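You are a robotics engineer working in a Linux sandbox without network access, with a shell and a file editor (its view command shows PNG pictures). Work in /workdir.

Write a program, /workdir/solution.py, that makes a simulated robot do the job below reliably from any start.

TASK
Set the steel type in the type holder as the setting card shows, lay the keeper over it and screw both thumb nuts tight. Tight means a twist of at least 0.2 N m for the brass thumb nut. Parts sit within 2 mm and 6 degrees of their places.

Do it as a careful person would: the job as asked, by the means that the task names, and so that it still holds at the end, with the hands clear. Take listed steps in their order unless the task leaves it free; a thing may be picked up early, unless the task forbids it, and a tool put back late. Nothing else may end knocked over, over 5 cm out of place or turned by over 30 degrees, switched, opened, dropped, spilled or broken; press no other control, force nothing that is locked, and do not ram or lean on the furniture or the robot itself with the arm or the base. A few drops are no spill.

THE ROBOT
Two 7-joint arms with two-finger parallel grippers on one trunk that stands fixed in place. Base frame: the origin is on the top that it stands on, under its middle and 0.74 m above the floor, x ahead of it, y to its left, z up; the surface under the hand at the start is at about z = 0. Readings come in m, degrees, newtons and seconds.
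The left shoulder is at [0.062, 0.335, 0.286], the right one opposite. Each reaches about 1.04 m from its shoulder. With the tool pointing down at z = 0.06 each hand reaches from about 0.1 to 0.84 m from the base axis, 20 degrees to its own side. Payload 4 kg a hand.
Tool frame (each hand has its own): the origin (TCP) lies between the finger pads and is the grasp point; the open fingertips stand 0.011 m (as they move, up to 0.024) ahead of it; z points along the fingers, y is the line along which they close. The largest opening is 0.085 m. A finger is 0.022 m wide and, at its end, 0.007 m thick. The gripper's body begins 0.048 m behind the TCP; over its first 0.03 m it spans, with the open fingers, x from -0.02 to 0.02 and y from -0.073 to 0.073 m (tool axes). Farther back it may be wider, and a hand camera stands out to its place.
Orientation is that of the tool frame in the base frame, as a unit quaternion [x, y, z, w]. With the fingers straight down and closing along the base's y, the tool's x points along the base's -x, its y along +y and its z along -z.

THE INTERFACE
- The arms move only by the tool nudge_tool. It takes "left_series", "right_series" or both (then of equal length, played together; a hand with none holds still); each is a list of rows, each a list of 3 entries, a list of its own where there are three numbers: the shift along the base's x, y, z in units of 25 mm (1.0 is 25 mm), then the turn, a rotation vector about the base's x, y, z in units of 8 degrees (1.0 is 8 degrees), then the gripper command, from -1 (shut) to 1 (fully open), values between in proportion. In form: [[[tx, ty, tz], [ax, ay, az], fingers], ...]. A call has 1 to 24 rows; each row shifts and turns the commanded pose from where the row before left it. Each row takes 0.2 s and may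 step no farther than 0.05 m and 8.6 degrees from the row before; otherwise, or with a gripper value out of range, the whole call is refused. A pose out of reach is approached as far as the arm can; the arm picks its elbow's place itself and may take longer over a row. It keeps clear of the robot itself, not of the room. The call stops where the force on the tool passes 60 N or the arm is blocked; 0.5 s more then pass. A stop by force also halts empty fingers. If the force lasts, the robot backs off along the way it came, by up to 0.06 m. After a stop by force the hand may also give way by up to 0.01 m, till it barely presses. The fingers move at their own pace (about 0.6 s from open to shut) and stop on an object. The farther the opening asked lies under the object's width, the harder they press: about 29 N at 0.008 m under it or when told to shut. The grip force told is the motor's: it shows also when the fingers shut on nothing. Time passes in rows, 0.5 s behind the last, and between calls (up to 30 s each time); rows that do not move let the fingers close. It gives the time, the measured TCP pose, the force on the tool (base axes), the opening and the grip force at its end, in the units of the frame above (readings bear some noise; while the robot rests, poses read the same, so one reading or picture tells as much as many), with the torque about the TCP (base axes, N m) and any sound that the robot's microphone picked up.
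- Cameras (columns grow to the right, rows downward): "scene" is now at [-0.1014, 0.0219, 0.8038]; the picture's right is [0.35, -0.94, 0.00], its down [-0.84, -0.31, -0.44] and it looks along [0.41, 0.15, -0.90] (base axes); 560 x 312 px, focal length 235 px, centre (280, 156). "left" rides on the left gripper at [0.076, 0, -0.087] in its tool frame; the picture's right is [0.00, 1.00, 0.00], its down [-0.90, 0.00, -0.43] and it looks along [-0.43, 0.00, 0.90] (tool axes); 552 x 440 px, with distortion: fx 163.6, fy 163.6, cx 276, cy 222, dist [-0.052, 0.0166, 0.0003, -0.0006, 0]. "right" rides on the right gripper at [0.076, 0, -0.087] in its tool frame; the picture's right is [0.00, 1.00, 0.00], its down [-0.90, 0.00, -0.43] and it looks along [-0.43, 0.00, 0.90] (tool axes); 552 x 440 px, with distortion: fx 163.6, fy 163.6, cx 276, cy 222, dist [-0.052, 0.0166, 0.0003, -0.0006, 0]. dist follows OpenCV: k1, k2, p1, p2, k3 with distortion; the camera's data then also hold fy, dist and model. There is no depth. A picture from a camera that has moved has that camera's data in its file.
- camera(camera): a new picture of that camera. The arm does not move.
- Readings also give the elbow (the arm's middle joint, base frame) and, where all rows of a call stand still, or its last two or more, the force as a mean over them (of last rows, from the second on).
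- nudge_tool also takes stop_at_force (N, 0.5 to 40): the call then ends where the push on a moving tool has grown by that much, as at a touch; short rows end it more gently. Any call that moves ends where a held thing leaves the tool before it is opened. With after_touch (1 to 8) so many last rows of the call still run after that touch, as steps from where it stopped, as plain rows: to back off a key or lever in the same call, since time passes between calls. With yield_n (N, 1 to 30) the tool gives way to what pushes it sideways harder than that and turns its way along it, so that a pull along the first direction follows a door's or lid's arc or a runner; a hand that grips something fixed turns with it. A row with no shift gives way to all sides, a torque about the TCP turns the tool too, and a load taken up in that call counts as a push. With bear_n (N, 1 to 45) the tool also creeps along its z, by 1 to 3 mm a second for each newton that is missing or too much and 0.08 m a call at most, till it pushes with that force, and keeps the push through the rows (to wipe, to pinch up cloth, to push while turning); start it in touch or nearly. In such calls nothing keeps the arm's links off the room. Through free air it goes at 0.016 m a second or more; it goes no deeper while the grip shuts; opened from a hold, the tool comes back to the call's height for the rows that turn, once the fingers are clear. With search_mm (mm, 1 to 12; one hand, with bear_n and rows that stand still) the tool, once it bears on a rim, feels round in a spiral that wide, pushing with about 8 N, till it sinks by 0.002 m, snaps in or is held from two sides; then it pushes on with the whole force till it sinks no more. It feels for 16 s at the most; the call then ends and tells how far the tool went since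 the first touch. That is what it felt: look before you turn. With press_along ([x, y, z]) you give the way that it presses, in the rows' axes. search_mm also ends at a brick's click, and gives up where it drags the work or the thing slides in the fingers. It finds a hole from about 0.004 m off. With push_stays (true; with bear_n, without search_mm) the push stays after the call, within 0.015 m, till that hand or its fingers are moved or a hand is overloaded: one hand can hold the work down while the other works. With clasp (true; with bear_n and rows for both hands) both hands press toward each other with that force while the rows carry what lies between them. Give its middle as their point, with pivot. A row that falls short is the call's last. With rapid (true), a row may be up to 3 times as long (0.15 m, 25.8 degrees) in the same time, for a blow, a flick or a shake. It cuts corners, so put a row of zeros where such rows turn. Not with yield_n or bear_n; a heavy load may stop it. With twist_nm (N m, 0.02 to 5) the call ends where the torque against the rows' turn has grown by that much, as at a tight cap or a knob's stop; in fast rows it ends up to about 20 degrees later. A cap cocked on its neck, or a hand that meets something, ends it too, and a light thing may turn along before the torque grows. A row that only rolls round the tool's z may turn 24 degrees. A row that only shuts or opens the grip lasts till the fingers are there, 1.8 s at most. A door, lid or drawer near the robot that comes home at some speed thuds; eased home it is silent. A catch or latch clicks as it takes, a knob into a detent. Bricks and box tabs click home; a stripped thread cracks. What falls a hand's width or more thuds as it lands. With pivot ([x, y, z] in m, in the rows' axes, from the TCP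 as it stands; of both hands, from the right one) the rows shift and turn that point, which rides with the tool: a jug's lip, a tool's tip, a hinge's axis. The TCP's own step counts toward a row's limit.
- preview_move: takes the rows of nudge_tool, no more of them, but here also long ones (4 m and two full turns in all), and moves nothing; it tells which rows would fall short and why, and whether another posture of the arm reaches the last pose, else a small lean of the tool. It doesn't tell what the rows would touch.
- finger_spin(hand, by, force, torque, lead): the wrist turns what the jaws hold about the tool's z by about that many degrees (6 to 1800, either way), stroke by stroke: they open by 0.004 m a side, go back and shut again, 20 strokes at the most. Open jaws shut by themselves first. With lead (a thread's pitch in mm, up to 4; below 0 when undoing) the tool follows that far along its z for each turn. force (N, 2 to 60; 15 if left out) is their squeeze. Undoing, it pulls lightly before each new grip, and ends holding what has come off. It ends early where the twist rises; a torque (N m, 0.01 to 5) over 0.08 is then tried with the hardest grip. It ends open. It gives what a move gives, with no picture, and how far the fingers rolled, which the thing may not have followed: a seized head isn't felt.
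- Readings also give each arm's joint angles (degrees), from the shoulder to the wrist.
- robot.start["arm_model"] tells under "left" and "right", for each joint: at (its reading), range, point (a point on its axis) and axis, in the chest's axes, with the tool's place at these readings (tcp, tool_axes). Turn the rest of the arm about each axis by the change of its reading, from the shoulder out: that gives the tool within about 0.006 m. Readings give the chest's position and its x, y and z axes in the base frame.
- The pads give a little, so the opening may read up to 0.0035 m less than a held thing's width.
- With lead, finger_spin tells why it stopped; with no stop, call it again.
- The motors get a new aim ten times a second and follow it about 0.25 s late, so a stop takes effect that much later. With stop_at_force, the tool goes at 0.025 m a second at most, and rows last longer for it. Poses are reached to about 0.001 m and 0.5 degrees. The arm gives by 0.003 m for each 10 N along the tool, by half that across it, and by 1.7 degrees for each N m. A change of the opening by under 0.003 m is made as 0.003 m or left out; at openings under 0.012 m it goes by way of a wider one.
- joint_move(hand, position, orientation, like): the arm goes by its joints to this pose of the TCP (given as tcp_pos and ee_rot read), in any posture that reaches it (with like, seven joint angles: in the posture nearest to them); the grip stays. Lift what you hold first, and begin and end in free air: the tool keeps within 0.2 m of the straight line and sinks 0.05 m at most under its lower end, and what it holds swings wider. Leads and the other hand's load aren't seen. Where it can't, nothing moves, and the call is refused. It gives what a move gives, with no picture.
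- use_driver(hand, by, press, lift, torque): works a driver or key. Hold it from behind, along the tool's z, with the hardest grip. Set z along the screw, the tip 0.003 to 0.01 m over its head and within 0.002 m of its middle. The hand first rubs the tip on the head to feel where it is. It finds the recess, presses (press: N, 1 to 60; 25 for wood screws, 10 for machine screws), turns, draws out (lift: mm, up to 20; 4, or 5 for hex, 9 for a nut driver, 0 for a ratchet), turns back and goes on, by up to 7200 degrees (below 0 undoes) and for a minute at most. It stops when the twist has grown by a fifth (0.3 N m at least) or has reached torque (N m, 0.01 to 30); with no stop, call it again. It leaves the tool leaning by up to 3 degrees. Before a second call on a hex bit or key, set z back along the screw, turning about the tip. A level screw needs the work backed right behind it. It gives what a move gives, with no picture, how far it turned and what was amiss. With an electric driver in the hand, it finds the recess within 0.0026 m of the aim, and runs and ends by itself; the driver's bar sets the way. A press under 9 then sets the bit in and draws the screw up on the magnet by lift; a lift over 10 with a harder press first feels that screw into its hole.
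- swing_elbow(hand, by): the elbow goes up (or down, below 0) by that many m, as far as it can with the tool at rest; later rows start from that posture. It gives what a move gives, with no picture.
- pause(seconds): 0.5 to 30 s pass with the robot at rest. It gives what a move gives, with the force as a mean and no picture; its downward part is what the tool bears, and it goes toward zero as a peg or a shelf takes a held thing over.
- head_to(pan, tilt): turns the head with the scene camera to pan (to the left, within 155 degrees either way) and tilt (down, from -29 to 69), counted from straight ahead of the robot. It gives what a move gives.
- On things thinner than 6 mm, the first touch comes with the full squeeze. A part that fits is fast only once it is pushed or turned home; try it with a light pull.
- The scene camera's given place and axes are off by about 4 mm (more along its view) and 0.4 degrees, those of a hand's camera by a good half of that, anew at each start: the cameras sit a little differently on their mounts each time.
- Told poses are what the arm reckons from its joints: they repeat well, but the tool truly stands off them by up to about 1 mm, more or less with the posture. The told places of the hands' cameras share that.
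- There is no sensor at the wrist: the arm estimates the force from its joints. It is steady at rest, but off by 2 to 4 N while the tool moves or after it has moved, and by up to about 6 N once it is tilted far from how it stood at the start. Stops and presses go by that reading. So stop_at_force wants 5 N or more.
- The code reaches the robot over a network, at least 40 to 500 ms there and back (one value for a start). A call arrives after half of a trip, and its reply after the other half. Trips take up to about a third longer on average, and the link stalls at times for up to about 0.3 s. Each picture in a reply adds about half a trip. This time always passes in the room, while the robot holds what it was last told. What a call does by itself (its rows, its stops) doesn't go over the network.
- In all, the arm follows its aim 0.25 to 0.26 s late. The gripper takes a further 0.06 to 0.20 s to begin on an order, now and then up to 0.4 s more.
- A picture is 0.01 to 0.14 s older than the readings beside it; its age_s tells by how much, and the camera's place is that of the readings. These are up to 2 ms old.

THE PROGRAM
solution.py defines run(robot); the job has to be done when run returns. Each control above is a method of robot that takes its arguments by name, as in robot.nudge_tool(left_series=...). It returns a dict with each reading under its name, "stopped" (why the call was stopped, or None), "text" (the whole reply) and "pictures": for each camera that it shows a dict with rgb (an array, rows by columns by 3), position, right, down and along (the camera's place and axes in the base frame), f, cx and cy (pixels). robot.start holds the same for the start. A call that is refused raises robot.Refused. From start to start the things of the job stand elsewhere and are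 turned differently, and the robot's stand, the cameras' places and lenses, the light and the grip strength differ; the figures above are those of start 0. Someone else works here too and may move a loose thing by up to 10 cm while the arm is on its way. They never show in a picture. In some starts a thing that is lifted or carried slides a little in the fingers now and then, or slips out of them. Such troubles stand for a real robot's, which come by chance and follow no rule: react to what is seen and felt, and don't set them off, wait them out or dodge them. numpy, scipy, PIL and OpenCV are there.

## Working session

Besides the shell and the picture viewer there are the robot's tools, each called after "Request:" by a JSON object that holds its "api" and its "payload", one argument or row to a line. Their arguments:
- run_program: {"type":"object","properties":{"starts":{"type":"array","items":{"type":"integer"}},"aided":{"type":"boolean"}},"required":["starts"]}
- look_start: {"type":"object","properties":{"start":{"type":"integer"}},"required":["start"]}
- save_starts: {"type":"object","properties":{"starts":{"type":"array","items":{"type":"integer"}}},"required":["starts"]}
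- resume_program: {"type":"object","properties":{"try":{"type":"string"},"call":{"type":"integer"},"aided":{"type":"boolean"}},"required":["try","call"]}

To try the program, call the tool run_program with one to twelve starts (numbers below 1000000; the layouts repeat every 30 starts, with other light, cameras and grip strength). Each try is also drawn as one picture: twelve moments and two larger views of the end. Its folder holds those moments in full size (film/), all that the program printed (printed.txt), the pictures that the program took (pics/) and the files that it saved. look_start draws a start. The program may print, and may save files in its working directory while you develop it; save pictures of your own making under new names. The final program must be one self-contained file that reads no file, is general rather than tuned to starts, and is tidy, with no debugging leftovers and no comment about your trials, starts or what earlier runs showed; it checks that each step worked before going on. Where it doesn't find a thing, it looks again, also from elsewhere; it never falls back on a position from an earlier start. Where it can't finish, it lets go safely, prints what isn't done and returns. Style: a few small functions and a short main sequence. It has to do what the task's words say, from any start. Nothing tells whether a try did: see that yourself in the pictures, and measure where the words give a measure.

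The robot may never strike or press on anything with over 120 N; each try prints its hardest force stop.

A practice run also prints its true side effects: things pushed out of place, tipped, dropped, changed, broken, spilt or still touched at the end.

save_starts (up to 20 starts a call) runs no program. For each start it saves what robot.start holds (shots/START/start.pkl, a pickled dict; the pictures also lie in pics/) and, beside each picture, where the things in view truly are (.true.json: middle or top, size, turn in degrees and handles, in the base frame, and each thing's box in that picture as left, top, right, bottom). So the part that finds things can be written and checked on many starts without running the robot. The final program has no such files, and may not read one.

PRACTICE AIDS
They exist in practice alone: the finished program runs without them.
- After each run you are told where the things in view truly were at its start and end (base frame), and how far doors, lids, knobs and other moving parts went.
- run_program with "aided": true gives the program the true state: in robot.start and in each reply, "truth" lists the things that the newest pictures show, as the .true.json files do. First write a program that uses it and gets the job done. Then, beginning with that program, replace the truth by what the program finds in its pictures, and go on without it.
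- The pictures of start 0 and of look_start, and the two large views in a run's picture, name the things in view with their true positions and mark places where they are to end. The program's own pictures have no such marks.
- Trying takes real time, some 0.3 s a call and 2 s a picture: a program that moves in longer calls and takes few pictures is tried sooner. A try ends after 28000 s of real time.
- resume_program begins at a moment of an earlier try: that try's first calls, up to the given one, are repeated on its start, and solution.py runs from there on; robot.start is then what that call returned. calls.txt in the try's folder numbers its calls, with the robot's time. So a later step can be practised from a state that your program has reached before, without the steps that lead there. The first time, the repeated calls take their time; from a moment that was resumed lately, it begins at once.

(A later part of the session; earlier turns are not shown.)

```bash
cd /workdir && wc -l src/*.py && cat build.sh && cat src/motion.py
```

```text
   197 src/bench.py
   165 src/camera.py
    64 src/collect.py
   110 src/devlog.py
    37 src/drops.py
    77 src/glyphs.py
   261 src/handling.py
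   182 src/job.py
    11 src/look1.py
   366 src/motion.py
   182 src/rescue.py
   121 src/things.py
   110 src/truth1.py
   193 src/truth2.py
  2076 total
#!/bin/bash
cd /workdir/src; cat motion.py camera.py things.py glyphs.py bench.py handling.py $(ls rescue.py 2>/dev/null) job.py "$@" > ../solution.py; cd ..; python3 -c "exec(compile(open('solution.py').read(),'solution.py','exec'))" && wc -l solution.py
from collections import namedtuple

import cv2
import numpy as np
from scipy.ndimage import gaussian_filter, gaussian_filter1d, map_coordinates
from scipy.optimize import least_squares, linear_sum_assignment
from scipy.spatial import cKDTree
from scipy.spatial.transform import Rotation


class Trouble(Exception):
    """A step did not work, but may if it is tried again."""


class DeadEnd(Exception):
    """The job cannot be finished."""


# ---------------------------------------------------------------- geometry
# Lengths are metres and angles degrees. A frame is a 4 x 4 matrix. A hand pose is
# (x, y, z, yaw, lean); a positive lean tips the fingers toward the hand camera's side.

UP, FLAT = np.array([0.0, 0.0, 1.0]), np.array([1.0, 1.0, 0.0])
inv, norm = np.linalg.inv, np.linalg.norm


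def wrap(angle):
    return (angle + 180.0) % 360.0 - 180.0


def unit(v):
    return v / norm(v, axis=-1, keepdims=True)


def ramp(value, low, high):
    return np.clip((value - low) / (high - low), 0, 1)


def spin(yaw):
    return Rotation.from_euler("z", yaw, degrees=True).as_matrix()


def frame(place, axes=np.eye(3)):
    result = np.eye(4)
    result[:3, :3], result[:3, 3] = axes, place
    return result


def flat_frame(x, y, z=0.0, yaw=0.0):
    return frame([x, y, z], spin(yaw))


def moved(start, by):
    """The frame shifted and, with six numbers, turned (rotation vector) in its own axes."""
    turn = Rotation.from_rotvec(by[3:6] if len(by) > 3 else [0, 0, 0], degrees=True)
    return start @ frame(by[:3], turn.as_matrix())


def place_points(where, points):
    return np.asarray(points, float) @ where[:3, :3].T + where[:3, 3]


def heading(where):
    return np.degrees(np.arctan2(where[1, 0], where[0, 0]))


def lattice(width, depth, cell):
    """Points on a plane, as rows from back to front and columns from left to right."""
    u = (np.arange(round(width / cell)) - (round(width / cell) - 1) / 2) * cell
    v = (np.arange(round(depth / cell)) - (round(depth / cell) - 1) / 2) * -cell
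    return np.stack(np.broadcast_arrays(u[None], v[:, None], 0.0), -1)


def voxels(size, cell):
    """Points that fill a box round the origin, indexed by x, y and z."""
    counts = np.round(np.divide(size, cell))
    return np.stack(np.meshgrid(*[(np.arange(n) - (n - 1) / 2) * cell for n in counts], indexing="ij"), -1)


def tool_axes(pose):
    angles = np.asarray(pose, float)[..., 3:5] + [0.0, 180.0]
    return Rotation.from_euler("ZY", angles, degrees=True).as_matrix()


def tool_frame(pose):
    return frame(pose[:3], tool_axes(pose))


def hand_pose(tool):
    yaw, lean = np.arctan2(-tool[0, 1], tool[1, 1]), np.arctan2(tool[2, 0], -tool[2, 2])
    return np.r_[tool[:3, 3], np.degrees([yaw, lean])]


def shifted(pose, by):
    return pose + np.r_[by, 0.0, 0.0]


def raised(pose, by):
    return shifted(pose, by * UP)


# ---------------------------------------------------------------- arms

WRIST = 0.3095                    # from the TCP back to the wrist joint
UPPER_ARM, FOREARM = 0.4208, 0.3143
REACH = (0.250, 0.722)            # usable distances from shoulder to wrist
FULL_OPENING = 0.085
TRAVEL_HEIGHT, CLUTTER_HEIGHT = 0.11, 0.041
BACK_OF_BENCH = 0.61
COLUMNS = np.array([[0.06, 0.33, 0.054], [0.06, -0.33, 0.054], [-0.015, 0.0, 0.042]])   # x, y, radius
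BODY_BALLS = np.array(            # x, y, z and radius in the tool frame, the wrist last
    [[0, .038, -.05, .024], [0, -.038, -.05, .024], [.072, 0, -.1, .03]]
    + [[0, 0, -back, .045] for back in (.1, .15, .2, .25, WRIST)])
FINGER_BALL = np.array([[0, 0, 0, .022]])
KEEPER_BALLS = np.array([[x, 0, .016, .022] for x in (-.105, -.05, 0, .05, .105)])
CAMERA_PLACE = np.array([0.076, 0.0, -0.087])
CAMERA_AXES = np.array([[0, -0.9, -0.43], [1, 0, 0], [0, -0.43, 0.9]])


def tip_ahead(opening):
    """How far the fingertips stand ahead of the TCP."""
    return 0.024 - 0.013 * ((opening + 0.012) / 0.097) ** 2


class Arm:
    def __init__(self, robot, side):
        self.robot, self.side = robot, side
        self.sign = 1 if side == "left" else -1
        self.shoulder = np.array([0.06, 0.33 * self.sign, 0.2857])
        self.reply = robot.start
        self.aim = self.tool
        self.opening = FULL_OPENING
        self.part = self.held = None      # the thing in the fingers, and its frame in the tool frame
        self.boards, self.clutter = cKDTree(np.zeros((0, 3))), cKDTree(np.zeros((0, 2)))
        self.lens = Lens()

    def read(self, name):
        return np.array(self.reply[f"{self.side}_{name}"], float)

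    @property
    def tool(self):
        """The measured tool frame."""
        return frame(self.read("tcp_pos"), Rotation.from_quat(self.read("ee_rot")).as_matrix())

    @property
    def width(self):
        return float(self.read("width"))

    @property
    def roll(self):
        """The wrist's last joint, counted the way of the yaw."""
        return -self.sign * self.read("joint angles")[6]

    @property
    def off_aim(self):
        miss = inv(self.aim) @ self.tool
        return norm(miss[:3, 3]) > 0.006 or Rotation.from_matrix(miss[:3, :3]).magnitude() > np.radians(6)

    @property
    def pose(self):
        """The commanded hand pose."""
        return hand_pose(self.aim)

    @property
    def load_height(self):
        """The height of the held part's underside."""
        return Thing(self.part.shape, self.tool @ self.held).lowest

    # -- reach

    def to_polar(self, pose):
        """Bearing and distance of the wrist, height, the camera's turn from outward, lean."""
        out = pose[:2] - WRIST * tool_axes(pose)[:2, 2] - self.shoulder[:2]
        bearing = np.degrees(np.arctan2(out[1], out[0]))
        return np.array([bearing, np.hypot(*out), pose[2], wrap(pose[3] + 180 - bearing), pose[4]])

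    def from_polar(self, polar):
        bearing, radius, z, turn, lean = np.moveaxis(np.asarray(polar, float), -1, 0)
        pose = np.stack([radius * np.cos(np.radians(bearing)), radius * np.sin(np.radians(bearing)),
                         z, turn + bearing - 180, lean], -1)
        pose[..., :2] += self.shoulder[:2] + WRIST * tool_axes(pose)[..., :2, 2]
        return pose

    def posture(self, poses):
        """Slope of the upper arm, bend and roll of the wrist, with the elbow up."""
        axes = tool_axes(poses)
        span = poses[:, :3] - WRIST * axes[:, :, 2] - self.shoulder
        length = norm(span, axis=1, keepdims=True)
        along = (UPPER_ARM ** 2 - FOREARM ** 2 + length ** 2) / (2 * length)
        rise = unit(UP - unit(span) * unit(span)[:, 2:])
        elbow = unit(span) * along + rise * np.sqrt(np.maximum(UPPER_ARM ** 2 - along ** 2, 0))
        fore = np.einsum("ni,nij->nj", unit(span - elbow), axes)
        return np.degrees([np.arctan2(elbow[:, 2], np.sum(elbow[:, :2] * unit(span[:, :2]), axis=1)),
                           np.arccos(np.clip(fore[:, 2], -1, 1)), np.arctan2(fore[:, 1], fore[:, 0])])

    def room(self, poses):
        """For each pose, the room to each of the arm's limits and obstacles; a degree counts as 1 mm."""
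        poses = np.atleast_2d(poses)
        shape = np.r_[KEEPER_BALLS if self.part and self.part.shape is KEEPER else FINGER_BALL, BODY_BALLS]
        balls, radius = poses[:, None, :3] + np.einsum("nij,bj->nbi", tool_axes(poses), shape[:, :3]), shape[:, 3]
        span = balls[:, -1] - self.shoulder
        slope, bend, roll = self.posture(poses)
        forearm = self.shoulder[:2] + np.linspace(0.3, 1, 8)[:, None, None] * span[:, :2]
        columns = norm(balls[:, :, None, :2] - COLUMNS[:, :2], axis=-1) - COLUMNS[:, 2]
        boards = self.boards.query(balls, distance_upper_bound=0.15)[0]
        body, girth = balls[:, -len(BODY_BALLS):], BODY_BALLS[:, 3]
        clutter = np.hypot(self.clutter.query(body[..., :2], distance_upper_bound=0.08)[0],
                           np.maximum(body[..., 2] - CLUTTER_HEIGHT, 0))
        return np.c_[norm(span, axis=1) - REACH[0], REACH[1] - norm(span, axis=1),
                     np.c_[81 - slope, bend - 6, 112 - bend, 158 - abs(roll)] / 1000,
                     np.min(np.minimum(clutter, body[..., 2] - 0.008) - girth, axis=1),
                     np.min(columns.min(2) - radius, axis=1), np.min(boards - radius, axis=1) - 0.012,
                     norm(forearm - COLUMNS[2, :2], axis=-1).min(0) - 0.085,
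                     BACK_OF_BENCH - np.max(balls[..., 0] + radius, axis=1)]

    def margin(self, poses):
        """The least room over the last but one axis of an array of poses."""
        poses = np.asarray(poses, float)
        return self.room(poses.reshape(-1, 5)).reshape(poses.shape[:-2] + (-1,)).min(-1)

    def route(self, start, goal):
        """Poses from start to goal that swing round the shoulder and keep clear, or None."""
        a, b = self.to_polar(start), self.to_polar(goal)
        if abs(a[3]) > 120 and np.array_equal(start, self.pose):
            a[3] += 360 * np.round((self.roll - a[3]) / 360)
        floor = np.minimum(0.0, self.room([start, goal]).min(0) - 0.002)
        floor[5] = -1.0 if abs(a[3]) > 150 else floor[5]
        chance = np.random.default_rng(0)
        for attempt in range(200):
            stops = [a, b]
            if attempt:
                shift = chance.normal(size=5) * [12, 0.05, 0.08, 25, 8] * min(1.0, attempt / 40)
                shift[2] = abs(shift[2])
                stops[1:1] = [a + (b - a) * part + shift for part in np.sort(chance.random(2))]
            poses = self.from_polar(np.vstack([
                np.linspace(p, q, 2 + int(np.max(abs(q - p) / [4, .03, .03, 7, 5])))[1:]
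                for p, q in zip(stops, stops[1:])]))
            if np.all(self.room(poses) >= floor):
                return poses
        return None

    def viewpoints(self, points, toward=UP, nearest=0.15, like=None, offsets=np.zeros((1, 3)), share=1.0):
        """Poses that show a share of these points from a direction: the handiest or the most alike first.

        The camera stands on that line of sight through the points' middle, or at one of the offsets from it.
        """
        yaw, lean, distance, offset = (grid.ravel() for grid in np.meshgrid(
            np.arange(-180, 180, 15), np.arange(-45, 46, 7.5), nearest + np.arange(0, 0.25, 0.02), range(len(offsets))))
        poses = np.c_[np.zeros((len(yaw), 3)), yaw + (0 if like is None else like[3]), lean]
        axes = tool_axes(poses)
        eyes = np.mean(points, axis=0) + distance[:, None] * toward + offsets[offset]
        poses[:, :3] = eyes - axes @ CAMERA_PLACE
        camera = self.robot.start["pictures"][self.side]
        pixels = to_pixels(camera, *np.moveaxis((points - eyes[:, None]) @ axes @ CAMERA_AXES, -1, 0))
        central = norm(pixels - [camera["cx"], camera["cy"]], axis=-1) < 205
        shown = np.mean(in_picture(camera, pixels, 0.0) & central, axis=1)
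        cost = 600 * distance + 200 * norm(offsets[offset], axis=1) + 90 * (1 - shown) + (
            0.4 * abs(lean) + 0.15 * abs(self.posture(poses)[2]) if like is None
            else 2.5 * abs(yaw) + 1.5 * abs(lean - like[4]))
        lowest = TRAVEL_HEIGHT if self.part else 0.085
        order = np.argsort(cost)
        poses = poses[order[((shown >= share) & (poses[:, 2] > lowest))[order]]]
        return poses[self.room(poses).min(1) > 0.004] if len(poses) else poses

    # -- moves

    def rows(self, poses, step, turn=8.0):
        rows, last = [], self.aim
        grip = float(np.clip(2 * self.opening / FULL_OPENING - 1, -1, 1))
        for tool in map(tool_frame, np.atleast_2d(poses)):
            shift = tool[:3, 3] - last[:3, 3]
            twist = Rotation.from_matrix(tool[:3, :3] @ last[:3, :3].T).as_rotvec(degrees=True)
            n = 1 + int(max(norm(shift) / step, norm(twist) / turn) - 1e-6)
            rows += [[(shift / n / 0.025).tolist(), (twist / n / 8).tolist(), grip]] * n
            last = tool
        return rows

    def in_reach(self, poses):
        """Ask the robot whether it can follow these poses from where it is."""
        poses = poses[np.unique(np.linspace(0, len(poses) - 1, 24).round().astype(int))]
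        try:
            reply = self.robot.preview_move(**{f"{self.side}_series": self.rows(poses, 10.0, 360.0)})
        except self.robot.Refused:
            return True
        return "fall short" not in reply["text"]

    def play(self, rows, **options):
        """Run rows; returns False if the robot stopped early."""
        for first in range(0, len(rows), 24):
            batch = rows[first:first + 24]
            self.reply = self.robot.nudge_tool(**{f"{self.side}_series": batch}, **options)
            for shift, twist, _ in batch:
                turn = Rotation.from_rotvec(np.multiply(twist, 8), degrees=True).as_matrix()
                self.aim = frame(self.aim[:3, 3] + np.multiply(shift, 0.025), turn @ self.aim[:3, :3])
            stopped = self.reply["stopped"]
            if self.off_aim and not stopped:      # the arm may just be late
                self.reply = self.robot.pause(seconds=1.5)
            if stopped or self.off_aim:
                if options:
                    self.aim[2, 3] = self.tool[2, 3]
                else:
                    self.aim = self.tool
                if stopped and "left the tool" in stopped:
                    raise Trouble("a part slipped out of the fingers")
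                return False
        return True

    def go(self, poses, step=0.045):
        if not self.play(self.rows(poses, step)):
            raise Trouble(f"the {self.side} arm was stopped: {self.reply['stopped']}")

    def travel(self, goal):
        way = self.route(self.pose, goal)
        if way is None:
            raise Trouble(f"no clear way for the {self.side} hand")
        self.go(way)

    def try_travel(self, goal):
        """Go to a pose if the robot finds the whole way open; returns whether it did."""
        self.rise_to(min(TRAVEL_HEIGHT, goal[2]))
        way = self.route(self.pose, goal)
        if way is None or not self.in_reach(way):
            return False
        self.go(way)
        return True

    def rise_to(self, z, step=0.02):
        if self.pose[2] < z - 0.001:
            self.go(raised(self.pose, z - self.pose[2]), step)

    def steer(self, point, goal, heights):
        """Lower a point that rides with the tool over a goal, correcting by the measured pose."""
        for step, height in enumerate(heights + heights[-1:] * 3):
            miss = goal - place_points(self.tool, point)
            if step >= len(heights) and norm(miss[:2]) < 0.0005:
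                break
            self.go(shifted(self.pose, miss * ([0.5, 0.5, 1] if step else [0.8, 0.8, 1]) + height * UP), 0.008)

    def feel_down(self, z, force=7.0):
        """Gently lower the held part till its underside is at a height, or it meets something."""
        for _ in range(3):
            before = self.load_height
            arrived = self.play(self.rows(raised(self.pose, z - before), 0.002), stop_at_force=force)
            if arrived or self.load_height < z + 0.001 or before - self.load_height < 0.001:
                break

    def feel_round(self):
        """Bear down lightly and feel in a spiral till the held part sinks."""
        self.play([[[0, 0, 0], [0, 0, 0], -1]] * 2, bear_n=8, search_mm=4, press_along=[0, 0, -1])
        self.aim = self.tool

    def set_opening(self, opening):
        self.opening = opening
        self.play(self.rows(self.pose, 1.0))
        return self.width

    def park(self):
        self.rise_to(TRAVEL_HEIGHT)
        self.travel(self.from_polar([75.0 * self.sign, 0.42, 0.31, 0.0, 0.0]))
        if abs(self.read("joint angles")[2]) > 25:
            self.reply = self.robot.swing_elbow(hand=self.side, by=0.3)

    def look(self):
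        self.reply = self.robot.pause(seconds=0.5)
        picture = self.robot.camera(camera=self.side)["pictures"][self.side]
        return View(picture, self.lens, self.tool, self.width)
```

```bash
cd /workdir && cat src/camera.py src/things.py
```

```text
# ---------------------------------------------------------------- cameras

MOUNT_SPREAD = [0.002] * 3 + [0.2] * 3 + [0.005]


class Lens:
    """What has been learnt about one hand camera."""

    def __init__(self):
        self.mount = np.zeros(7)      # error of its told place, axes and focal length
        self.calibrated = False
        self.mat = None               # the colour in which it shows the mat


class View:
    """One picture of a hand camera, with the channels in which things stand out."""

    def __init__(self, picture, lens, tool, opening):
        self.data, self.lens, self.tool, self.opening = picture, lens, tool, opening
        self.told = frame(picture["position"], np.array([picture[k] for k in ("right", "down", "along")]).T)
        rgb = picture["rgb"].astype(np.float32)
        if lens.mat is None:
            pixels = rgb[:220].reshape(-1, 3) + 4
            greenness = pixels[:, 1] / pixels[:, 0]
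            green = pixels[greenness > np.percentile(greenness, 60)]
            lens.mat = np.median(green / green[:, 1:2], axis=0)
        red, green, blue = np.moveaxis(rgb / lens.mat, -1, 0)
        self.light, self.dark, self.warm, self.yellow = rgb.mean(-1), -rgb.mean(-1), red - green, green - blue
        red, green, blue = (np.log(cv2.GaussianBlur(colour, (0, 0), 0.7) + 6) for colour in (red, green, blue))
        self.mat = 1 - ramp(np.hypot(red - green, blue - green), 0.1, 0.17)
        self.golden = ramp(green - blue, 0.07, 0.17) * ramp(red - green, 0.1, 0.2)
        self.green, self.blue = green, 2 * (blue - green)
        self.brass = self.golden * ramp(green - blue - 0.8 * (red - green), 0.0, 0.12)
        self.pale = (1 - self.mat) * (1 - self.golden) * ramp(self.light / np.median(self.light[:220]), 0.6, 0.9)
        shade = self.light / np.median(self.light[:220][self.mat[:220] >= np.median(self.mat[:220])])
        steel = np.maximum(0.7 * ramp(shade, 0.6, 0.4), (1 - self.golden) * (1 - self.mat) * ramp(shade, 1.1, 0.85))
        self.steel = cv2.morphologyEx(steel, cv2.MORPH_CLOSE, np.ones((5, 5)))

    @property
    def origin(self):
        return moved(self.told, self.lens.mount)[:3, 3]

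    def project(self, points, mount=None):
        mount = self.lens.mount if mount is None else mount
        x, y, z = np.moveaxis(place_points(inv(moved(self.told, mount)), points), -1, 0)
        return to_pixels(self.data, x, y, z / (1 + mount[6]))

    def shows(self, pixels):
        return in_picture(self.data, pixels, self.opening)

    def sample(self, channel, pixels):
        return cv2.remap(getattr(self, channel), pixels.astype(np.float32), None, cv2.INTER_CUBIC,
                         borderMode=cv2.BORDER_REPLICATE)

    def rectify(self, channel, plane, width, depth, cell):
        """The picture as it lies on the xy plane of a frame, and where that plane is seen."""
        pixels = self.project(place_points(plane, lattice(width, depth, cell)))
        return self.sample(channel, pixels), self.shows(pixels)


def to_pixels(camera, x, y, z):
    z = np.maximum(z, 0.3 * np.hypot(x, y) + 1e-6)
    x, y = x / z, y / z
    k1, k2, p1, p2, k3 = camera["dist"]
    r = x * x + y * y
    scale = 1 + r * (k1 + r * (k2 + r * k3))
    return np.stack([camera["cx"] + camera["f"] * (x * scale + 2 * p1 * x * y + p2 * (r + 2 * x * x)),
                     camera["cy"] + camera["fy"] * (y * scale + p1 * (r + 2 * y * y) + 2 * p2 * x * y)], -1)


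def in_picture(camera, pixels, opening):
    """Whether pixels lie in the picture and are not hidden by the gripper."""
    height, width = camera["rgb"].shape[:2]
    column, row = pixels[..., 0], pixels[..., 1]
    across, ahead = abs(column - camera["cx"]) / camera["f"], (row - camera["cy"]) / camera["f"]
    gap = opening / 0.246
    free = (ahead < 0.075 + 0.55 * np.maximum(across - gap - 0.09, 0)) | ((across < gap - 0.04) & (ahead < 0.55))
    return free & (column > 4) & (column < width - 5) & (row > 4) & (row < height - 5)


def match(view, pattern, plane, cell, reach):
    """Slide a pattern over the xy plane of a frame; returns the best likeness and the frame there."""
    extra = round(reach / cell)
    rows, columns = np.array(pattern.shape) + 2 * extra
    picture = view.rectify("light", plane, columns * cell, rows * cell, cell)[0]
    scores = cv2.matchTemplate(picture, pattern.astype(np.float32), cv2.TM_CCOEFF_NORMED)
    row, column = np.unravel_index(scores.argmax(), scores.shape)
    return float(scores.max()), moved(plane, [(column - extra) * cell, (extra - row) * cell, 0])


# An outline is an array of rows: a point on an edge, and the direction out of the thing there.

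def rectangle(width, depth, z, corner=0.003):
    rows = []
    for size, half, way in ((width, depth / 2, [0, 1, 0]), (depth, width / 2, [1, 0, 0])):
        steps = np.linspace(-size / 2 + corner, size / 2 - corner, int(90 * np.sqrt(size)))
        for out in (np.array(way), -np.array(way)):
            rows += [np.r_[out * half + np.cross(UP, out) * s + z * UP, out] for s in steps]
    return np.array(rows)


def circle(radius, z, count=28):
    out = np.array([spin(angle)[:, 0] for angle in np.arange(count) * 360 / count])
    return np.c_[out * radius + z * UP, out]


def find_edges(view, channel, outline, where, reach):
    """Which of the outline's points show, with their edges' pixels, normals and strengths."""
    points, out = place_points(where, outline[:, :3]), outline[:, 3:] @ where[:3, :3].T
    pixels = view.project(points)
    side_shows = np.sum(unit(view.origin - points) * out, axis=1) * outline[:, 2] > 0.0008
    keep = view.shows(pixels) & ~side_shows
    if not keep.any():
        return keep, np.zeros((0, 2)), np.zeros((0, 2)), np.zeros(0)
    points, out, pixels = points[keep], out[keep], pixels[keep]
    run = unit(view.project(points + 0.001 * np.cross(where[:3, 2], out)) - pixels)
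    normal = run[:, ::-1] * [1, -1]
    normal *= np.sign(np.sum(normal * (view.project(points + 0.001 * out) - pixels), axis=1))[:, None]
    steps = np.arange(-reach - 3, reach + 3.1, 0.25)
    line = pixels[:, None] + steps[:, None] * normal[:, None]
    profile = sum(view.sample(channel, line + side * run[:, None]) for side in (-1, 0, 1)) / 3
    fall = -gaussian_filter1d(profile, 3.5, axis=1, order=1)[:, 11:-11]
    best = fall[:, 1:-1].argmax(1) + 1
    before, peak, after = (fall[np.arange(len(fall)), best + k] for k in (-1, 0, 1))
    crest = (peak > before) & (peak >= after) & (peak > 0.35)
    offset = steps[best + 11] + 0.125 * (after - before) / np.maximum(2 * peak - before - after, 1e-6)
    strength = np.where(crest, np.minimum(peak / (0.6 * np.percentile(peak, 70) + 1e-6), 1), 0) ** 2
    return keep, pixels + np.clip(offset, -reach, reach)[:, None] * normal, normal, strength


def align(views, channel, outline, where, spread, reach=5.0, held=False, calibrate=False):
    """Move a frame till its outline lies on the pictures' edges; returns it and the share that fits.

    spread tells how far the frame may be off in its own six freedoms. A held frame is given in
    the tool frame. With calibrate, the camera's mounting error is found as well.
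    """
    spread = np.r_[spread, MOUNT_SPREAD if calibrate else []]
    free = np.flatnonzero(spread)
    change = np.r_[np.zeros(6), views[0].lens.mount if calibrate else []]
    starts = [view.tool @ where if held else where for view in views]

    def misses(trial):
        mount = trial[6:] if calibrate else None
        return np.concatenate([
            np.sum((view.project(place_points(moved(start, trial), outline[keep, :3]), mount) - pixels) * normal, 1)
            for view, start, (keep, pixels, normal, _) in zip(views, starts, found)])

    for width in (reach, reach / 2, 2.0, 1.5):
        found = [find_edges(view, channel, outline, moved(start, change), width) for view, start in zip(views, starts)]
        strength = np.concatenate([edges[3] for edges in found])
        if np.count_nonzero(strength) < 6:
            return where, 0.0
        miss = misses(change)
        slopes = np.array([misses(change + 0.01 * spread * np.eye(len(spread))[i]) - miss for i in free]).T * 100
        step = np.zeros(len(free))
        for scale in (width, width / 2, width / 4, width / 4):
            weight = strength / (1 + ((miss + slopes @ step) / scale) ** 2) ** 2
            step = -np.linalg.solve(slopes.T * weight @ slopes + np.eye(len(free)),
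                                    slopes.T @ (weight * miss) + change[free] / spread[free])
        change[free] += step * spread[free]
        if calibrate:
            views[0].lens.mount = change[6:].copy()
    return moved(where, change), float(np.mean((abs(misses(change)) < 0.8) & (strength > 0.1)))


# ---------------------------------------------------------------- things on the bench
# A thing's frame lies under its middle; x runs along it, y to its back, z up.

class Shape:
    """What a kind of thing looks like: its size, its top edge and the channels that show it."""

    def __init__(self, name, size, outline, colour="golden", edge="yellow", yaws=range(-180, 0, 3), least=0.55):
        self.name, self.size, self.outline = name, np.array(size), outline
        self.colour, self.edge, self.yaws, self.least = colour, edge, yaws, least
        self.inside = outline[:, :2] - 0.005 * outline[:, 3:5]
        self.outside = outline[:, :2] + 0.009 * outline[:, 3:5]


class Thing:
    def __init__(self, shape, where, glyph=None):
        self.shape, self.where, self.glyph = shape, where, glyph

    @property
    def place(self):
        return self.where[:3, 3]

    @property
    def middle(self):
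        return place_points(self.where, self.shape.size * UP / 2)

    @property
    def upright(self):
        return self.where[2, 2] > 0.99

    @property
    def lowest(self):
        return place_points(self.where, np.r_[self.shape.outline[:, :3], self.shape.outline[:, :3] * FLAT])[:, 2].min()

    def corners(self, border=0.0):
        width, depth, height = self.shape.size + [2 * border, 2 * border, 0]
        return place_points(self.where, [[x * width / 2, y * depth / 2, height] for x in (-1, 1) for y in (-1, 1)])

    def distance(self, points):
        """How far points are from the thing's bounding box."""
        half = self.shape.size / 2
        return np.max(abs(place_points(inv(self.where), points) - half * UP) - half, axis=-1)

    def bears(self, other):
        """Whether another thing's middle is over this one."""
        return self.distance(np.r_[other.middle[:2], self.middle[2]]) < 0


def turned(thing, direction, onto):
    """A thing's frame, turned about its middle so that one direction falls on another."""
    return frame(thing.middle, Rotation.align_vectors([onto], [direction])[0].as_matrix()) @ frame(-thing.middle) @ thing.where


def holder_outline():
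    """The holder's top edge but for the middle of its ends, which the studs' bosses may hide."""
    sides = rectangle(0.245, 0.056, 0.0228)
    ends = [[x * 0.1225, y * v, 0.0228, x, 0, 0] for x in (-1, 1) for y in (-1, 1) for v in np.linspace(.017, .025, 6)]
    return np.r_[sides[sides[:, 4] != 0], ends]


def keeper_outline():
    """The keeper's top edge, in which the ends count as much as the long sides."""
    edge = rectangle(0.24, 0.034, 0.005, corner=0.006)
    return np.repeat(edge, np.where(edge[:, 3], 3, 1), axis=0)


HOLDER = Shape("holder", (0.245, 0.056, 0.0228), holder_outline(), "pale", "warm")
BLOCK = Shape("type block", (0.135, 0.1, 0.015), rectangle(0.135, 0.1, 0.015), edge="warm", least=0.36)
KEEPER = Shape("keeper", (0.24, 0.034, 0.005), keeper_outline())
NUT = Shape("nut", (0.027, 0.027, 0.016), circle(0.0135, 0.016), yaws=[0])
TYPE = Shape("type", (0.012, 0.017, 0.038), rectangle(0.012, 0.017, 0.038))
BOARD = Shape("board", (0.42, 0.3, 0.0), rectangle(0.42, 0.3, 0.0), "pale", yaws=range(-130, -49, 2), least=0.88)
BOARD.inside = np.array([[u, 0.01] for u in np.linspace(-0.2, 0.2, 40)])       # a board is found by its foot
BOARD.outside = np.r_[BOARD.inside - [0, 0.02], [[-0.222, 0.002], [0.222, 0.002]] * 4]
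BOARD_FACE = moved(np.eye(4), [0, 0, 0, 60, 0, 0])
POST, REST_PLATE, REST_BAR = (Shape(name, size, rectangle(*size)) for name, size in (
    ("stud", (0.02, 0.02, 0.053)), ("keeper rest", (0.2, 0.044, 0.006)), ("keeper rest", (0.012, 0.044, 0.0178))))

SLOTS = [[u, 0.03, 0.006] for u in (-.032, 0, .032)] + [[u, -0.03, 0.006] for u in (-.048, -.016, .016, .048)]
POCKETS = [[(i - 4.5) * 0.016, 0, 0.008] for i in range(10)]
STUDS = [[-0.105, 0, 0.053], [0.105, 0, 0.053]]
KEEPER_ON_REST, KEEPER_SEATED = 0.0178, 0.0365


def footprint(views, shape, centre, size, cell):
    """Maps of where the shape's colour stands and where the mat shows: 1 yes, -1 no, 0 unseen.

    The steeper a picture looks down on a place, the more it counts there.
    """
    planes = [frame(centre + z * UP) for z in (0, shape.size[2])]
    own = mat = count = 0
    for view in views:
        (low, seen), (high, seen_too) = (view.rectify(shape.colour, plane, *size, cell) for plane in planes)
        seen = (seen & seen_too) * unit(view.origin - centre - lattice(*size, cell))[..., 2] ** 6
        own += seen * (2 * np.minimum(low, high) - 1)
        mat += seen * (2 * np.maximum(*(view.rectify("mat", plane, *size, cell)[0] for plane in planes)) - 1)
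        count += seen
    return own / (count + 1e-6), mat / (count + 1e-6)


def search(views, shape, centre, size, count=1, cell=0.004):
    """The frames at which a shape stands out from the mat in an area, the clearest first."""
    own, mat = footprint(views, shape, centre, size, cell)
    half = int(norm(shape.outside, axis=1).max() / cell) + 1

    def share(values, points, yaw):
        columns, rows = np.round(points @ spin(yaw)[:2, :2].T / cell).astype(int).T
        kernel = np.zeros((2 * half + 1, 2 * half + 1), np.float32)
        np.add.at(kernel, (half - rows, half + columns), 1 / len(points))
        return ramp(cv2.filter2D(values.astype(np.float32), -1, kernel, borderType=cv2.BORDER_CONSTANT), -0.2, 1)

    scores = np.sqrt([share(own, shape.inside, yaw) * share(mat, shape.outside, yaw) for yaw in shape.yaws])
    places, best, found = lattice(*size, cell) + centre, cv2.GaussianBlur(scores.max(0), (3, 3), 0.6), []
    for _ in range(count):
        at = np.unravel_index(best.argmax(), best.shape)
        yaw = shape.yaws[gaussian_filter1d(scores[:, at[0], at[1]], 0.6).argmax()]
        if best[at] > shape.least:
            found.append(flat_frame(*places[at], yaw))
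        best[norm(places - places[at], axis=-1) < 1.3 * half * cell] = -1
    return found
```

```bash
cd /workdir && cat src/glyphs.py src/bench.py
```

```text
# ---------------------------------------------------------------- the card and the glyphs

CELL_PITCH, CELL_SIZE, ROW_HEIGHT = 0.039, (0.035, 0.0565), 0.129      # the card's drawing of the row
CELLS = [np.array([(i - 4.5) * CELL_PITCH, 0, 0]) for i in range(len(POCKETS))]
CELL_EDGES = np.vstack([rectangle(*CELL_SIZE, 0)[::3] + np.r_[cell, 0, 0, 0] for cell in CELLS])
CARD_TO_TYPE = np.array([0.302, 0.259, 1])
GLYPH_SIZE, GLYPH_CELL = (0.0098, 0.0122), 0.0002
TYPE_TOP = TYPE.size * UP


def find_row(view, board):
    """The card's drawing of the row on a board: its likeness and its frame."""
    u, v, _ = abs(np.moveaxis(lattice(0.41, 0.07, 0.002), -1, 0))
    in_cell = (u < 5 * CELL_PITCH) & (abs(u % CELL_PITCH - CELL_PITCH / 2) < CELL_SIZE[0] / 2) & (v < CELL_SIZE[1] / 2)
    pattern = np.pad(np.where(in_cell, 0.25, 0.6), 8, constant_values=0.9)
    return match(view, pattern, moved(board @ BOARD_FACE, [0, ROW_HEIGHT, 0]), 0.002, 0.03)


def read_glyphs(view, board):
    """The card's glyphs, drawn as they look on the type; None if they cannot be made out."""
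    rough = find_row(view, board)[1]
    row, fit = max((align([view], "dark", CELL_EDGES, moved(rough, [along, 0, 0]), [.005, .005, .005, 2, 2, 1], 3.0)
                    for along in np.linspace(-0.025, 0.025, 11)), key=lambda found: found[1])
    spots = lattice(*GLYPH_SIZE, GLYPH_CELL) / CARD_TO_TYPE
    pixels = np.array([view.project(place_points(row, spots + cell)) for cell in CELLS])
    if fit > 0.8 and view.shows(pixels).all():
        return [cv2.GaussianBlur(view.sample("light", cell), (0, 0), 2.0) for cell in pixels]
    return None


def find_glyph(view, glyph, where, reach):
    """Look for a glyph on the head of a type near a frame; returns the likeness and the type's frame."""
    likeness, top = match(view, glyph, moved(where, TYPE_TOP), GLYPH_CELL, reach)
    return likeness, moved(top, -TYPE_TOP)


def find_foot(view, where):
    """Look for the lower edge of the side that a type turns to the camera.

    Returns the likeness, the middle of that edge in the type's frame, and where it seems to be.
    """
    toward = place_points(inv(where), view.origin)[:2]
    axis = int(abs(toward[1]) > abs(toward[0]))
    out = np.eye(3)[axis] * np.sign(toward[axis])
    u, v, _ = np.moveaxis(lattice(TYPE.size[1 - axis] + 0.007, 0.014, GLYPH_CELL), -1, 0)
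    pattern = cv2.GaussianBlur(1.0 - ((abs(u) < TYPE.size[1 - axis] / 2) & (v > 0)), (0, 0), 3.0)
    side = frame(out * TYPE.size / 2, np.c_[np.cross(UP, out), UP, out])
    likeness, found = match(view, pattern, where @ side, GLYPH_CELL, 0.009)
    return likeness, side[:3, 3], found[:3, 3]


def see_held_type(views, glyph, held):
    """How a type sits in the fingers, as a frame in the tool frame; None if that cannot be seen."""
    marks = []
    for view in views:
        likeness, where = find_glyph(view, glyph, view.tool @ held, 0.008)
        if likeness > 0.6:
            marks.append((view, TYPE_TOP, view.project(place_points(where, TYPE_TOP))))
        likeness, point, seen = find_foot(view, view.tool @ held)
        if likeness > 0.8:
            marks.append((view, point, view.project(seen)))
    if len(marks) < 2:
        return None
    pinch = frame([0, 0, 0.016])
    spread = np.array([0.0004, 0.001, 0.0004, 2.0, 2.0, 0.003])       # in the tool frame; last, the slide

    def changed(change):
        return moved(moved(pinch, np.r_[change[:5], 0]) @ inv(pinch) @ held, change[5] * UP)

    def misses(trial):
        trial_held = changed(trial * spread)
        return np.concatenate([trial] + [(view.project(place_points(view.tool @ trial_held, point)) - pixel) / 0.35
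                                         for view, point, pixel in marks])

    return changed(least_squares(misses, np.zeros(6), loss="soft_l1", f_scale=2.0).x * spread)


# ---------------------------------------------------------------- finding things

MIDDLE, AREA = np.array([0.33, 0.0, 0.0]), (0.66, 1.36)      # the part of the bench within the arms' reach
FLAT_SPREAD = [0.005, 0.005, 0, 0, 0, 3]


def varied(poses, apart=40):
    """Those of the poses whose yaw differs well from that of all earlier ones."""
    chosen = []
    while len(poses):
        chosen.append(poses[0])
        poses = poses[abs(wrap(poses[:, 3] - poses[0, 3])) > apart]
    return chosen


class Bench:
    """The two arms, of which one works at a time, and what is known of the things before them."""

    def __init__(self, robot):
        self.robot = robot
        self.arms = [Arm(robot, side) for side in ("left", "right")]
        self.busy = self.card = self.holder = self.keeper = self.clutter = self.in_work = None
        self.blocks, self.rest, self.nuts, self.line, self.spare = [], [], [], [], []
        self.to_screw = None      # pairs of a nut and its stud
        self.chance = np.random.default_rng(0)

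    @property
    def things(self):
        return [self.holder, self.keeper] + self.blocks + self.nuts + self.line + self.spare

    def others(self, part):
        """All that stands on the bench apart from one part."""
        posts = [Thing(POST, moved(self.holder.where, stud * FLAT)) for stud in STUDS]
        return [thing for thing in self.things if thing is not part] + self.rest + posts

    def take_up(self, part):
        """Begin work on a part: the arms have to keep clear of all else."""
        self.in_work = part
        tops = [place_points(other.where, voxels(other.shape.size, 0.005).reshape(-1, 3)) for other in self.others(part)]
        for arm in self.arms:
            arm.clutter = cKDTree(np.vstack([self.clutter] + tops)[:, :2])

    def use(self, arm):
        if self.busy not in (None, arm):
            self.busy.park()
        self.busy = arm
        if self.holder is not None and not arm.lens.calibrated:
            calibrate(self, arm)

    def views(self, points, toward=UP, nearest=0.15, count=3):
        """Pictures of these points, taken one by one from different places, the best first."""
        around = Rotation.align_vectors([toward], [UP])[0].apply(np.r_[circle(0.06, 0, 6), circle(0.12, 0, 6)][:, :3])
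        for offsets in (np.zeros((1, 3)), around):
            options = [(pose[2] + 0.03 * (arm is not self.busy) + 0.02 * rank, arm, pose) for arm in self.arms
                       for rank, pose in enumerate(varied(arm.viewpoints(points, toward, nearest, offsets=offsets)))]
            for _, arm, pose in sorted(options, key=lambda option: option[0])[:4]:
                self.use(arm)
                if arm.try_travel(pose):
                    yield arm.look()
                    count -= 1
                    if not count:
                        return

    def shift(self, thing, where):
        """Note a thing's new frame; what stands in or on it has gone along."""
        change = where @ inv(thing.where)
        for other in self.things:
            if thing.shape in (HOLDER, BLOCK) and other is not thing and thing.bears(other):
                other.where = change @ other.where
        thing.where = where


def survey(bench):
    """Look over the bench from above the boards till everything is found."""
    for arm in bench.arms:
        arm.rise_to(0.31, 0.04)
    for arm in bench.arms:
        arm.park()
    views = []
    for bearing, turn, lean in ((-30, -140, 12), (5, -140, 12), (-52, -128, 5), (-15, -100, 20)):
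        for arm in bench.arms:
            bench.use(arm)
            if arm.try_travel(arm.from_polar([bearing * arm.sign, 0.42, 0.31, turn * arm.sign, lean])):
                views.append(arm.look())
        if views and take_stock(bench, views):
            return
    raise Trouble("the card, the holder, the keeper, two type blocks and two nuts were not all found")


def take_stock(bench, views):
    def best(shape, count, z=0.0, area=AREA):
        return [Thing(shape, where) for where in search(views, shape, MIDDLE + z * UP, area, count)]

    boards = best(BOARD, 2, area=(0.75, 1.8))
    holder, keeper, blocks = best(HOLDER, 1), best(KEEPER, 1, KEEPER_ON_REST), best(BLOCK, 2)
    nuts = [nut for nut in best(NUT, 6) if not any(other.bears(nut) for other in blocks + keeper)]
    likeness = [max(find_row(view, board.where)[0] for view in views) for board in boards]
    if not (holder and keeper and len(blocks) == 2 and len(nuts) >= 2 and max(likeness, default=0) > 0.15):
        return False
    (bench.holder,), (bench.keeper,), bench.blocks, bench.nuts = holder, keeper, blocks, nuts[:2]
    bench.card = boards[int(np.argmax(likeness))].where
    mat = cv2.medianBlur(footprint(views, NUT, MIDDLE, AREA, 0.005)[1].astype(np.float32), 3)
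    bench.clutter = lattice(*AREA, 0.005)[mat < 0.2] + MIDDLE
    under = moved(bench.keeper.where, -KEEPER_ON_REST * UP)
    bench.rest = [Thing(REST_PLATE, under)] + [Thing(REST_BAR, moved(under, [x, 0, 0])) for x in (-0.07, 0.07)]
    face = lattice(*BOARD.size[:2], 0.01).reshape(-1, 3) + [0, BOARD.size[1] / 2, 0]
    for arm in bench.arms:
        arm.boards = cKDTree(np.vstack([place_points(board.where @ BOARD_FACE, face) for board in boards]))
    return True


def find_again(bench, thing, views, reach=0.13):
    """Search pictures for a thing near where it was; returns whether it was found."""
    shape = thing.shape
    rivals = [other for other in bench.things if other is not thing and other.shape.colour == shape.colour
              and other.shape is not TYPE]
    side = 2 * reach + shape.size[0] + 0.03
    for where in search(views, shape, thing.place, (side, side), 3, 0.003):
        if not any(other.bears(Thing(shape, where)) for other in rivals):
            if abs(wrap(heading(where) - heading(thing.where))) > 90:
                where = moved(where, [0, 0, 0, 0, 0, 180])
            where, fit = align(views, shape.edge, shape.outline, where, FLAT_SPREAD)
            if fit > 0.6:
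                bench.shift(thing, where)
                return True
    return False


def locate(bench, thing):
    """Look at a thing from above, and farther round if it is not there; returns the picture."""
    for border, reach in ((0.01, 0.05), (0.1, 0.13)):
        for view in bench.views(thing.corners(border), count=2):
            if find_again(bench, thing, [view], reach):
                return view
    raise Trouble(f"the {thing.shape.name} is not to be found")


def calibrate(bench, arm):
    """Learn how a hand's camera is mounted by seeing the holder from several sides."""
    for nearest in (0.15, 0.22):
        offsets = lattice(0.25, 0.15, 0.05).reshape(-1, 3) @ bench.holder.where[:3, :3].T
        poses = varied(arm.viewpoints(bench.holder.corners(0.012), nearest=nearest, offsets=offsets))[:6]
        views = [arm.look() for pose in sorted(poses, key=lambda pose: arm.to_polar(pose)[3]) if arm.try_travel(pose)]
        if not views:
            return
        where, fit = bench.holder.where, 0.0
        for reach in (8.0, 3.0):
            where, fit = align(views, "warm", HOLDER.outline, where, [.01, .01, 0, 0, 0, 3], reach, calibrate=True)
        if fit > 0.7:
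            bench.shift(bench.holder, where)
            arm.lens.calibrated = True
            return
        arm.lens.mount = np.zeros(7)
        find_again(bench, bench.holder, views[-1:])
    raise Trouble(f"the {arm.side} camera does not show the holder clearly")


def read_card(bench):
    """The glyphs for the pockets, from left to right."""
    row = moved(bench.card @ BOARD_FACE, [0, ROW_HEIGHT, 0])
    corners = place_points(row, [[u, v, 0] for u in np.linspace(-0.21, 0.21, 7) for v in (-0.04, 0.04)])
    for view in bench.views(corners, place_points(row, unit(np.array([0, 0.4, 1]))) - row[:3, 3], 0.2, count=5):
        glyphs = read_glyphs(view, bench.card)
        if glyphs:
            return glyphs
    raise Trouble("the setting card cannot be read")


def read_block(view, block, glyphs):
    """For each slot of a block, the likeness and frame of its type, taken for each of the glyphs."""
    both_ways = [[[find_glyph(view, glyph, moved(where, slot), 0.0025) for glyph in glyphs] for slot in SLOTS]
                 for where in (block.where, moved(block.where, [0, 0, 0, 0, 0, 180]))]
    return max(both_ways, key=lambda slots: sum(max(found[0] for found in slot) for slot in slots))


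def choose_type(bench):
    """Find the piece of type for each glyph on the card; the spare pieces are noted as things, too."""
    glyphs = read_card(bench)
    for attempt in range(3):
        slots = []
        for block in bench.blocks:
            for view in bench.views(block.corners(0.012) + 0.025 * UP, nearest=0.125 + 0.01 * attempt):
                if find_again(bench, block, [view]):
                    slots += read_block(view, block, glyphs)
                    break
            else:
                locate(bench, block)
        likeness = np.array([[found[0] for found in slot] for slot in slots]).reshape(-1, len(glyphs))
        wanted, chosen = linear_sum_assignment(-likeness.T)
        if len(slots) == 2 * len(SLOTS) and likeness[chosen, wanted].min() > 0.72:
            bench.line = [Thing(TYPE, slots[slot][i][1], glyphs[i]) for i, slot in zip(wanted, chosen)]
            bench.spare = [Thing(TYPE, max(slot, key=lambda found: found[0])[1])
                           for i, slot in enumerate(slots) if i not in chosen]
            return
    raise Trouble("the type that the card asks for is not all to be found")
```

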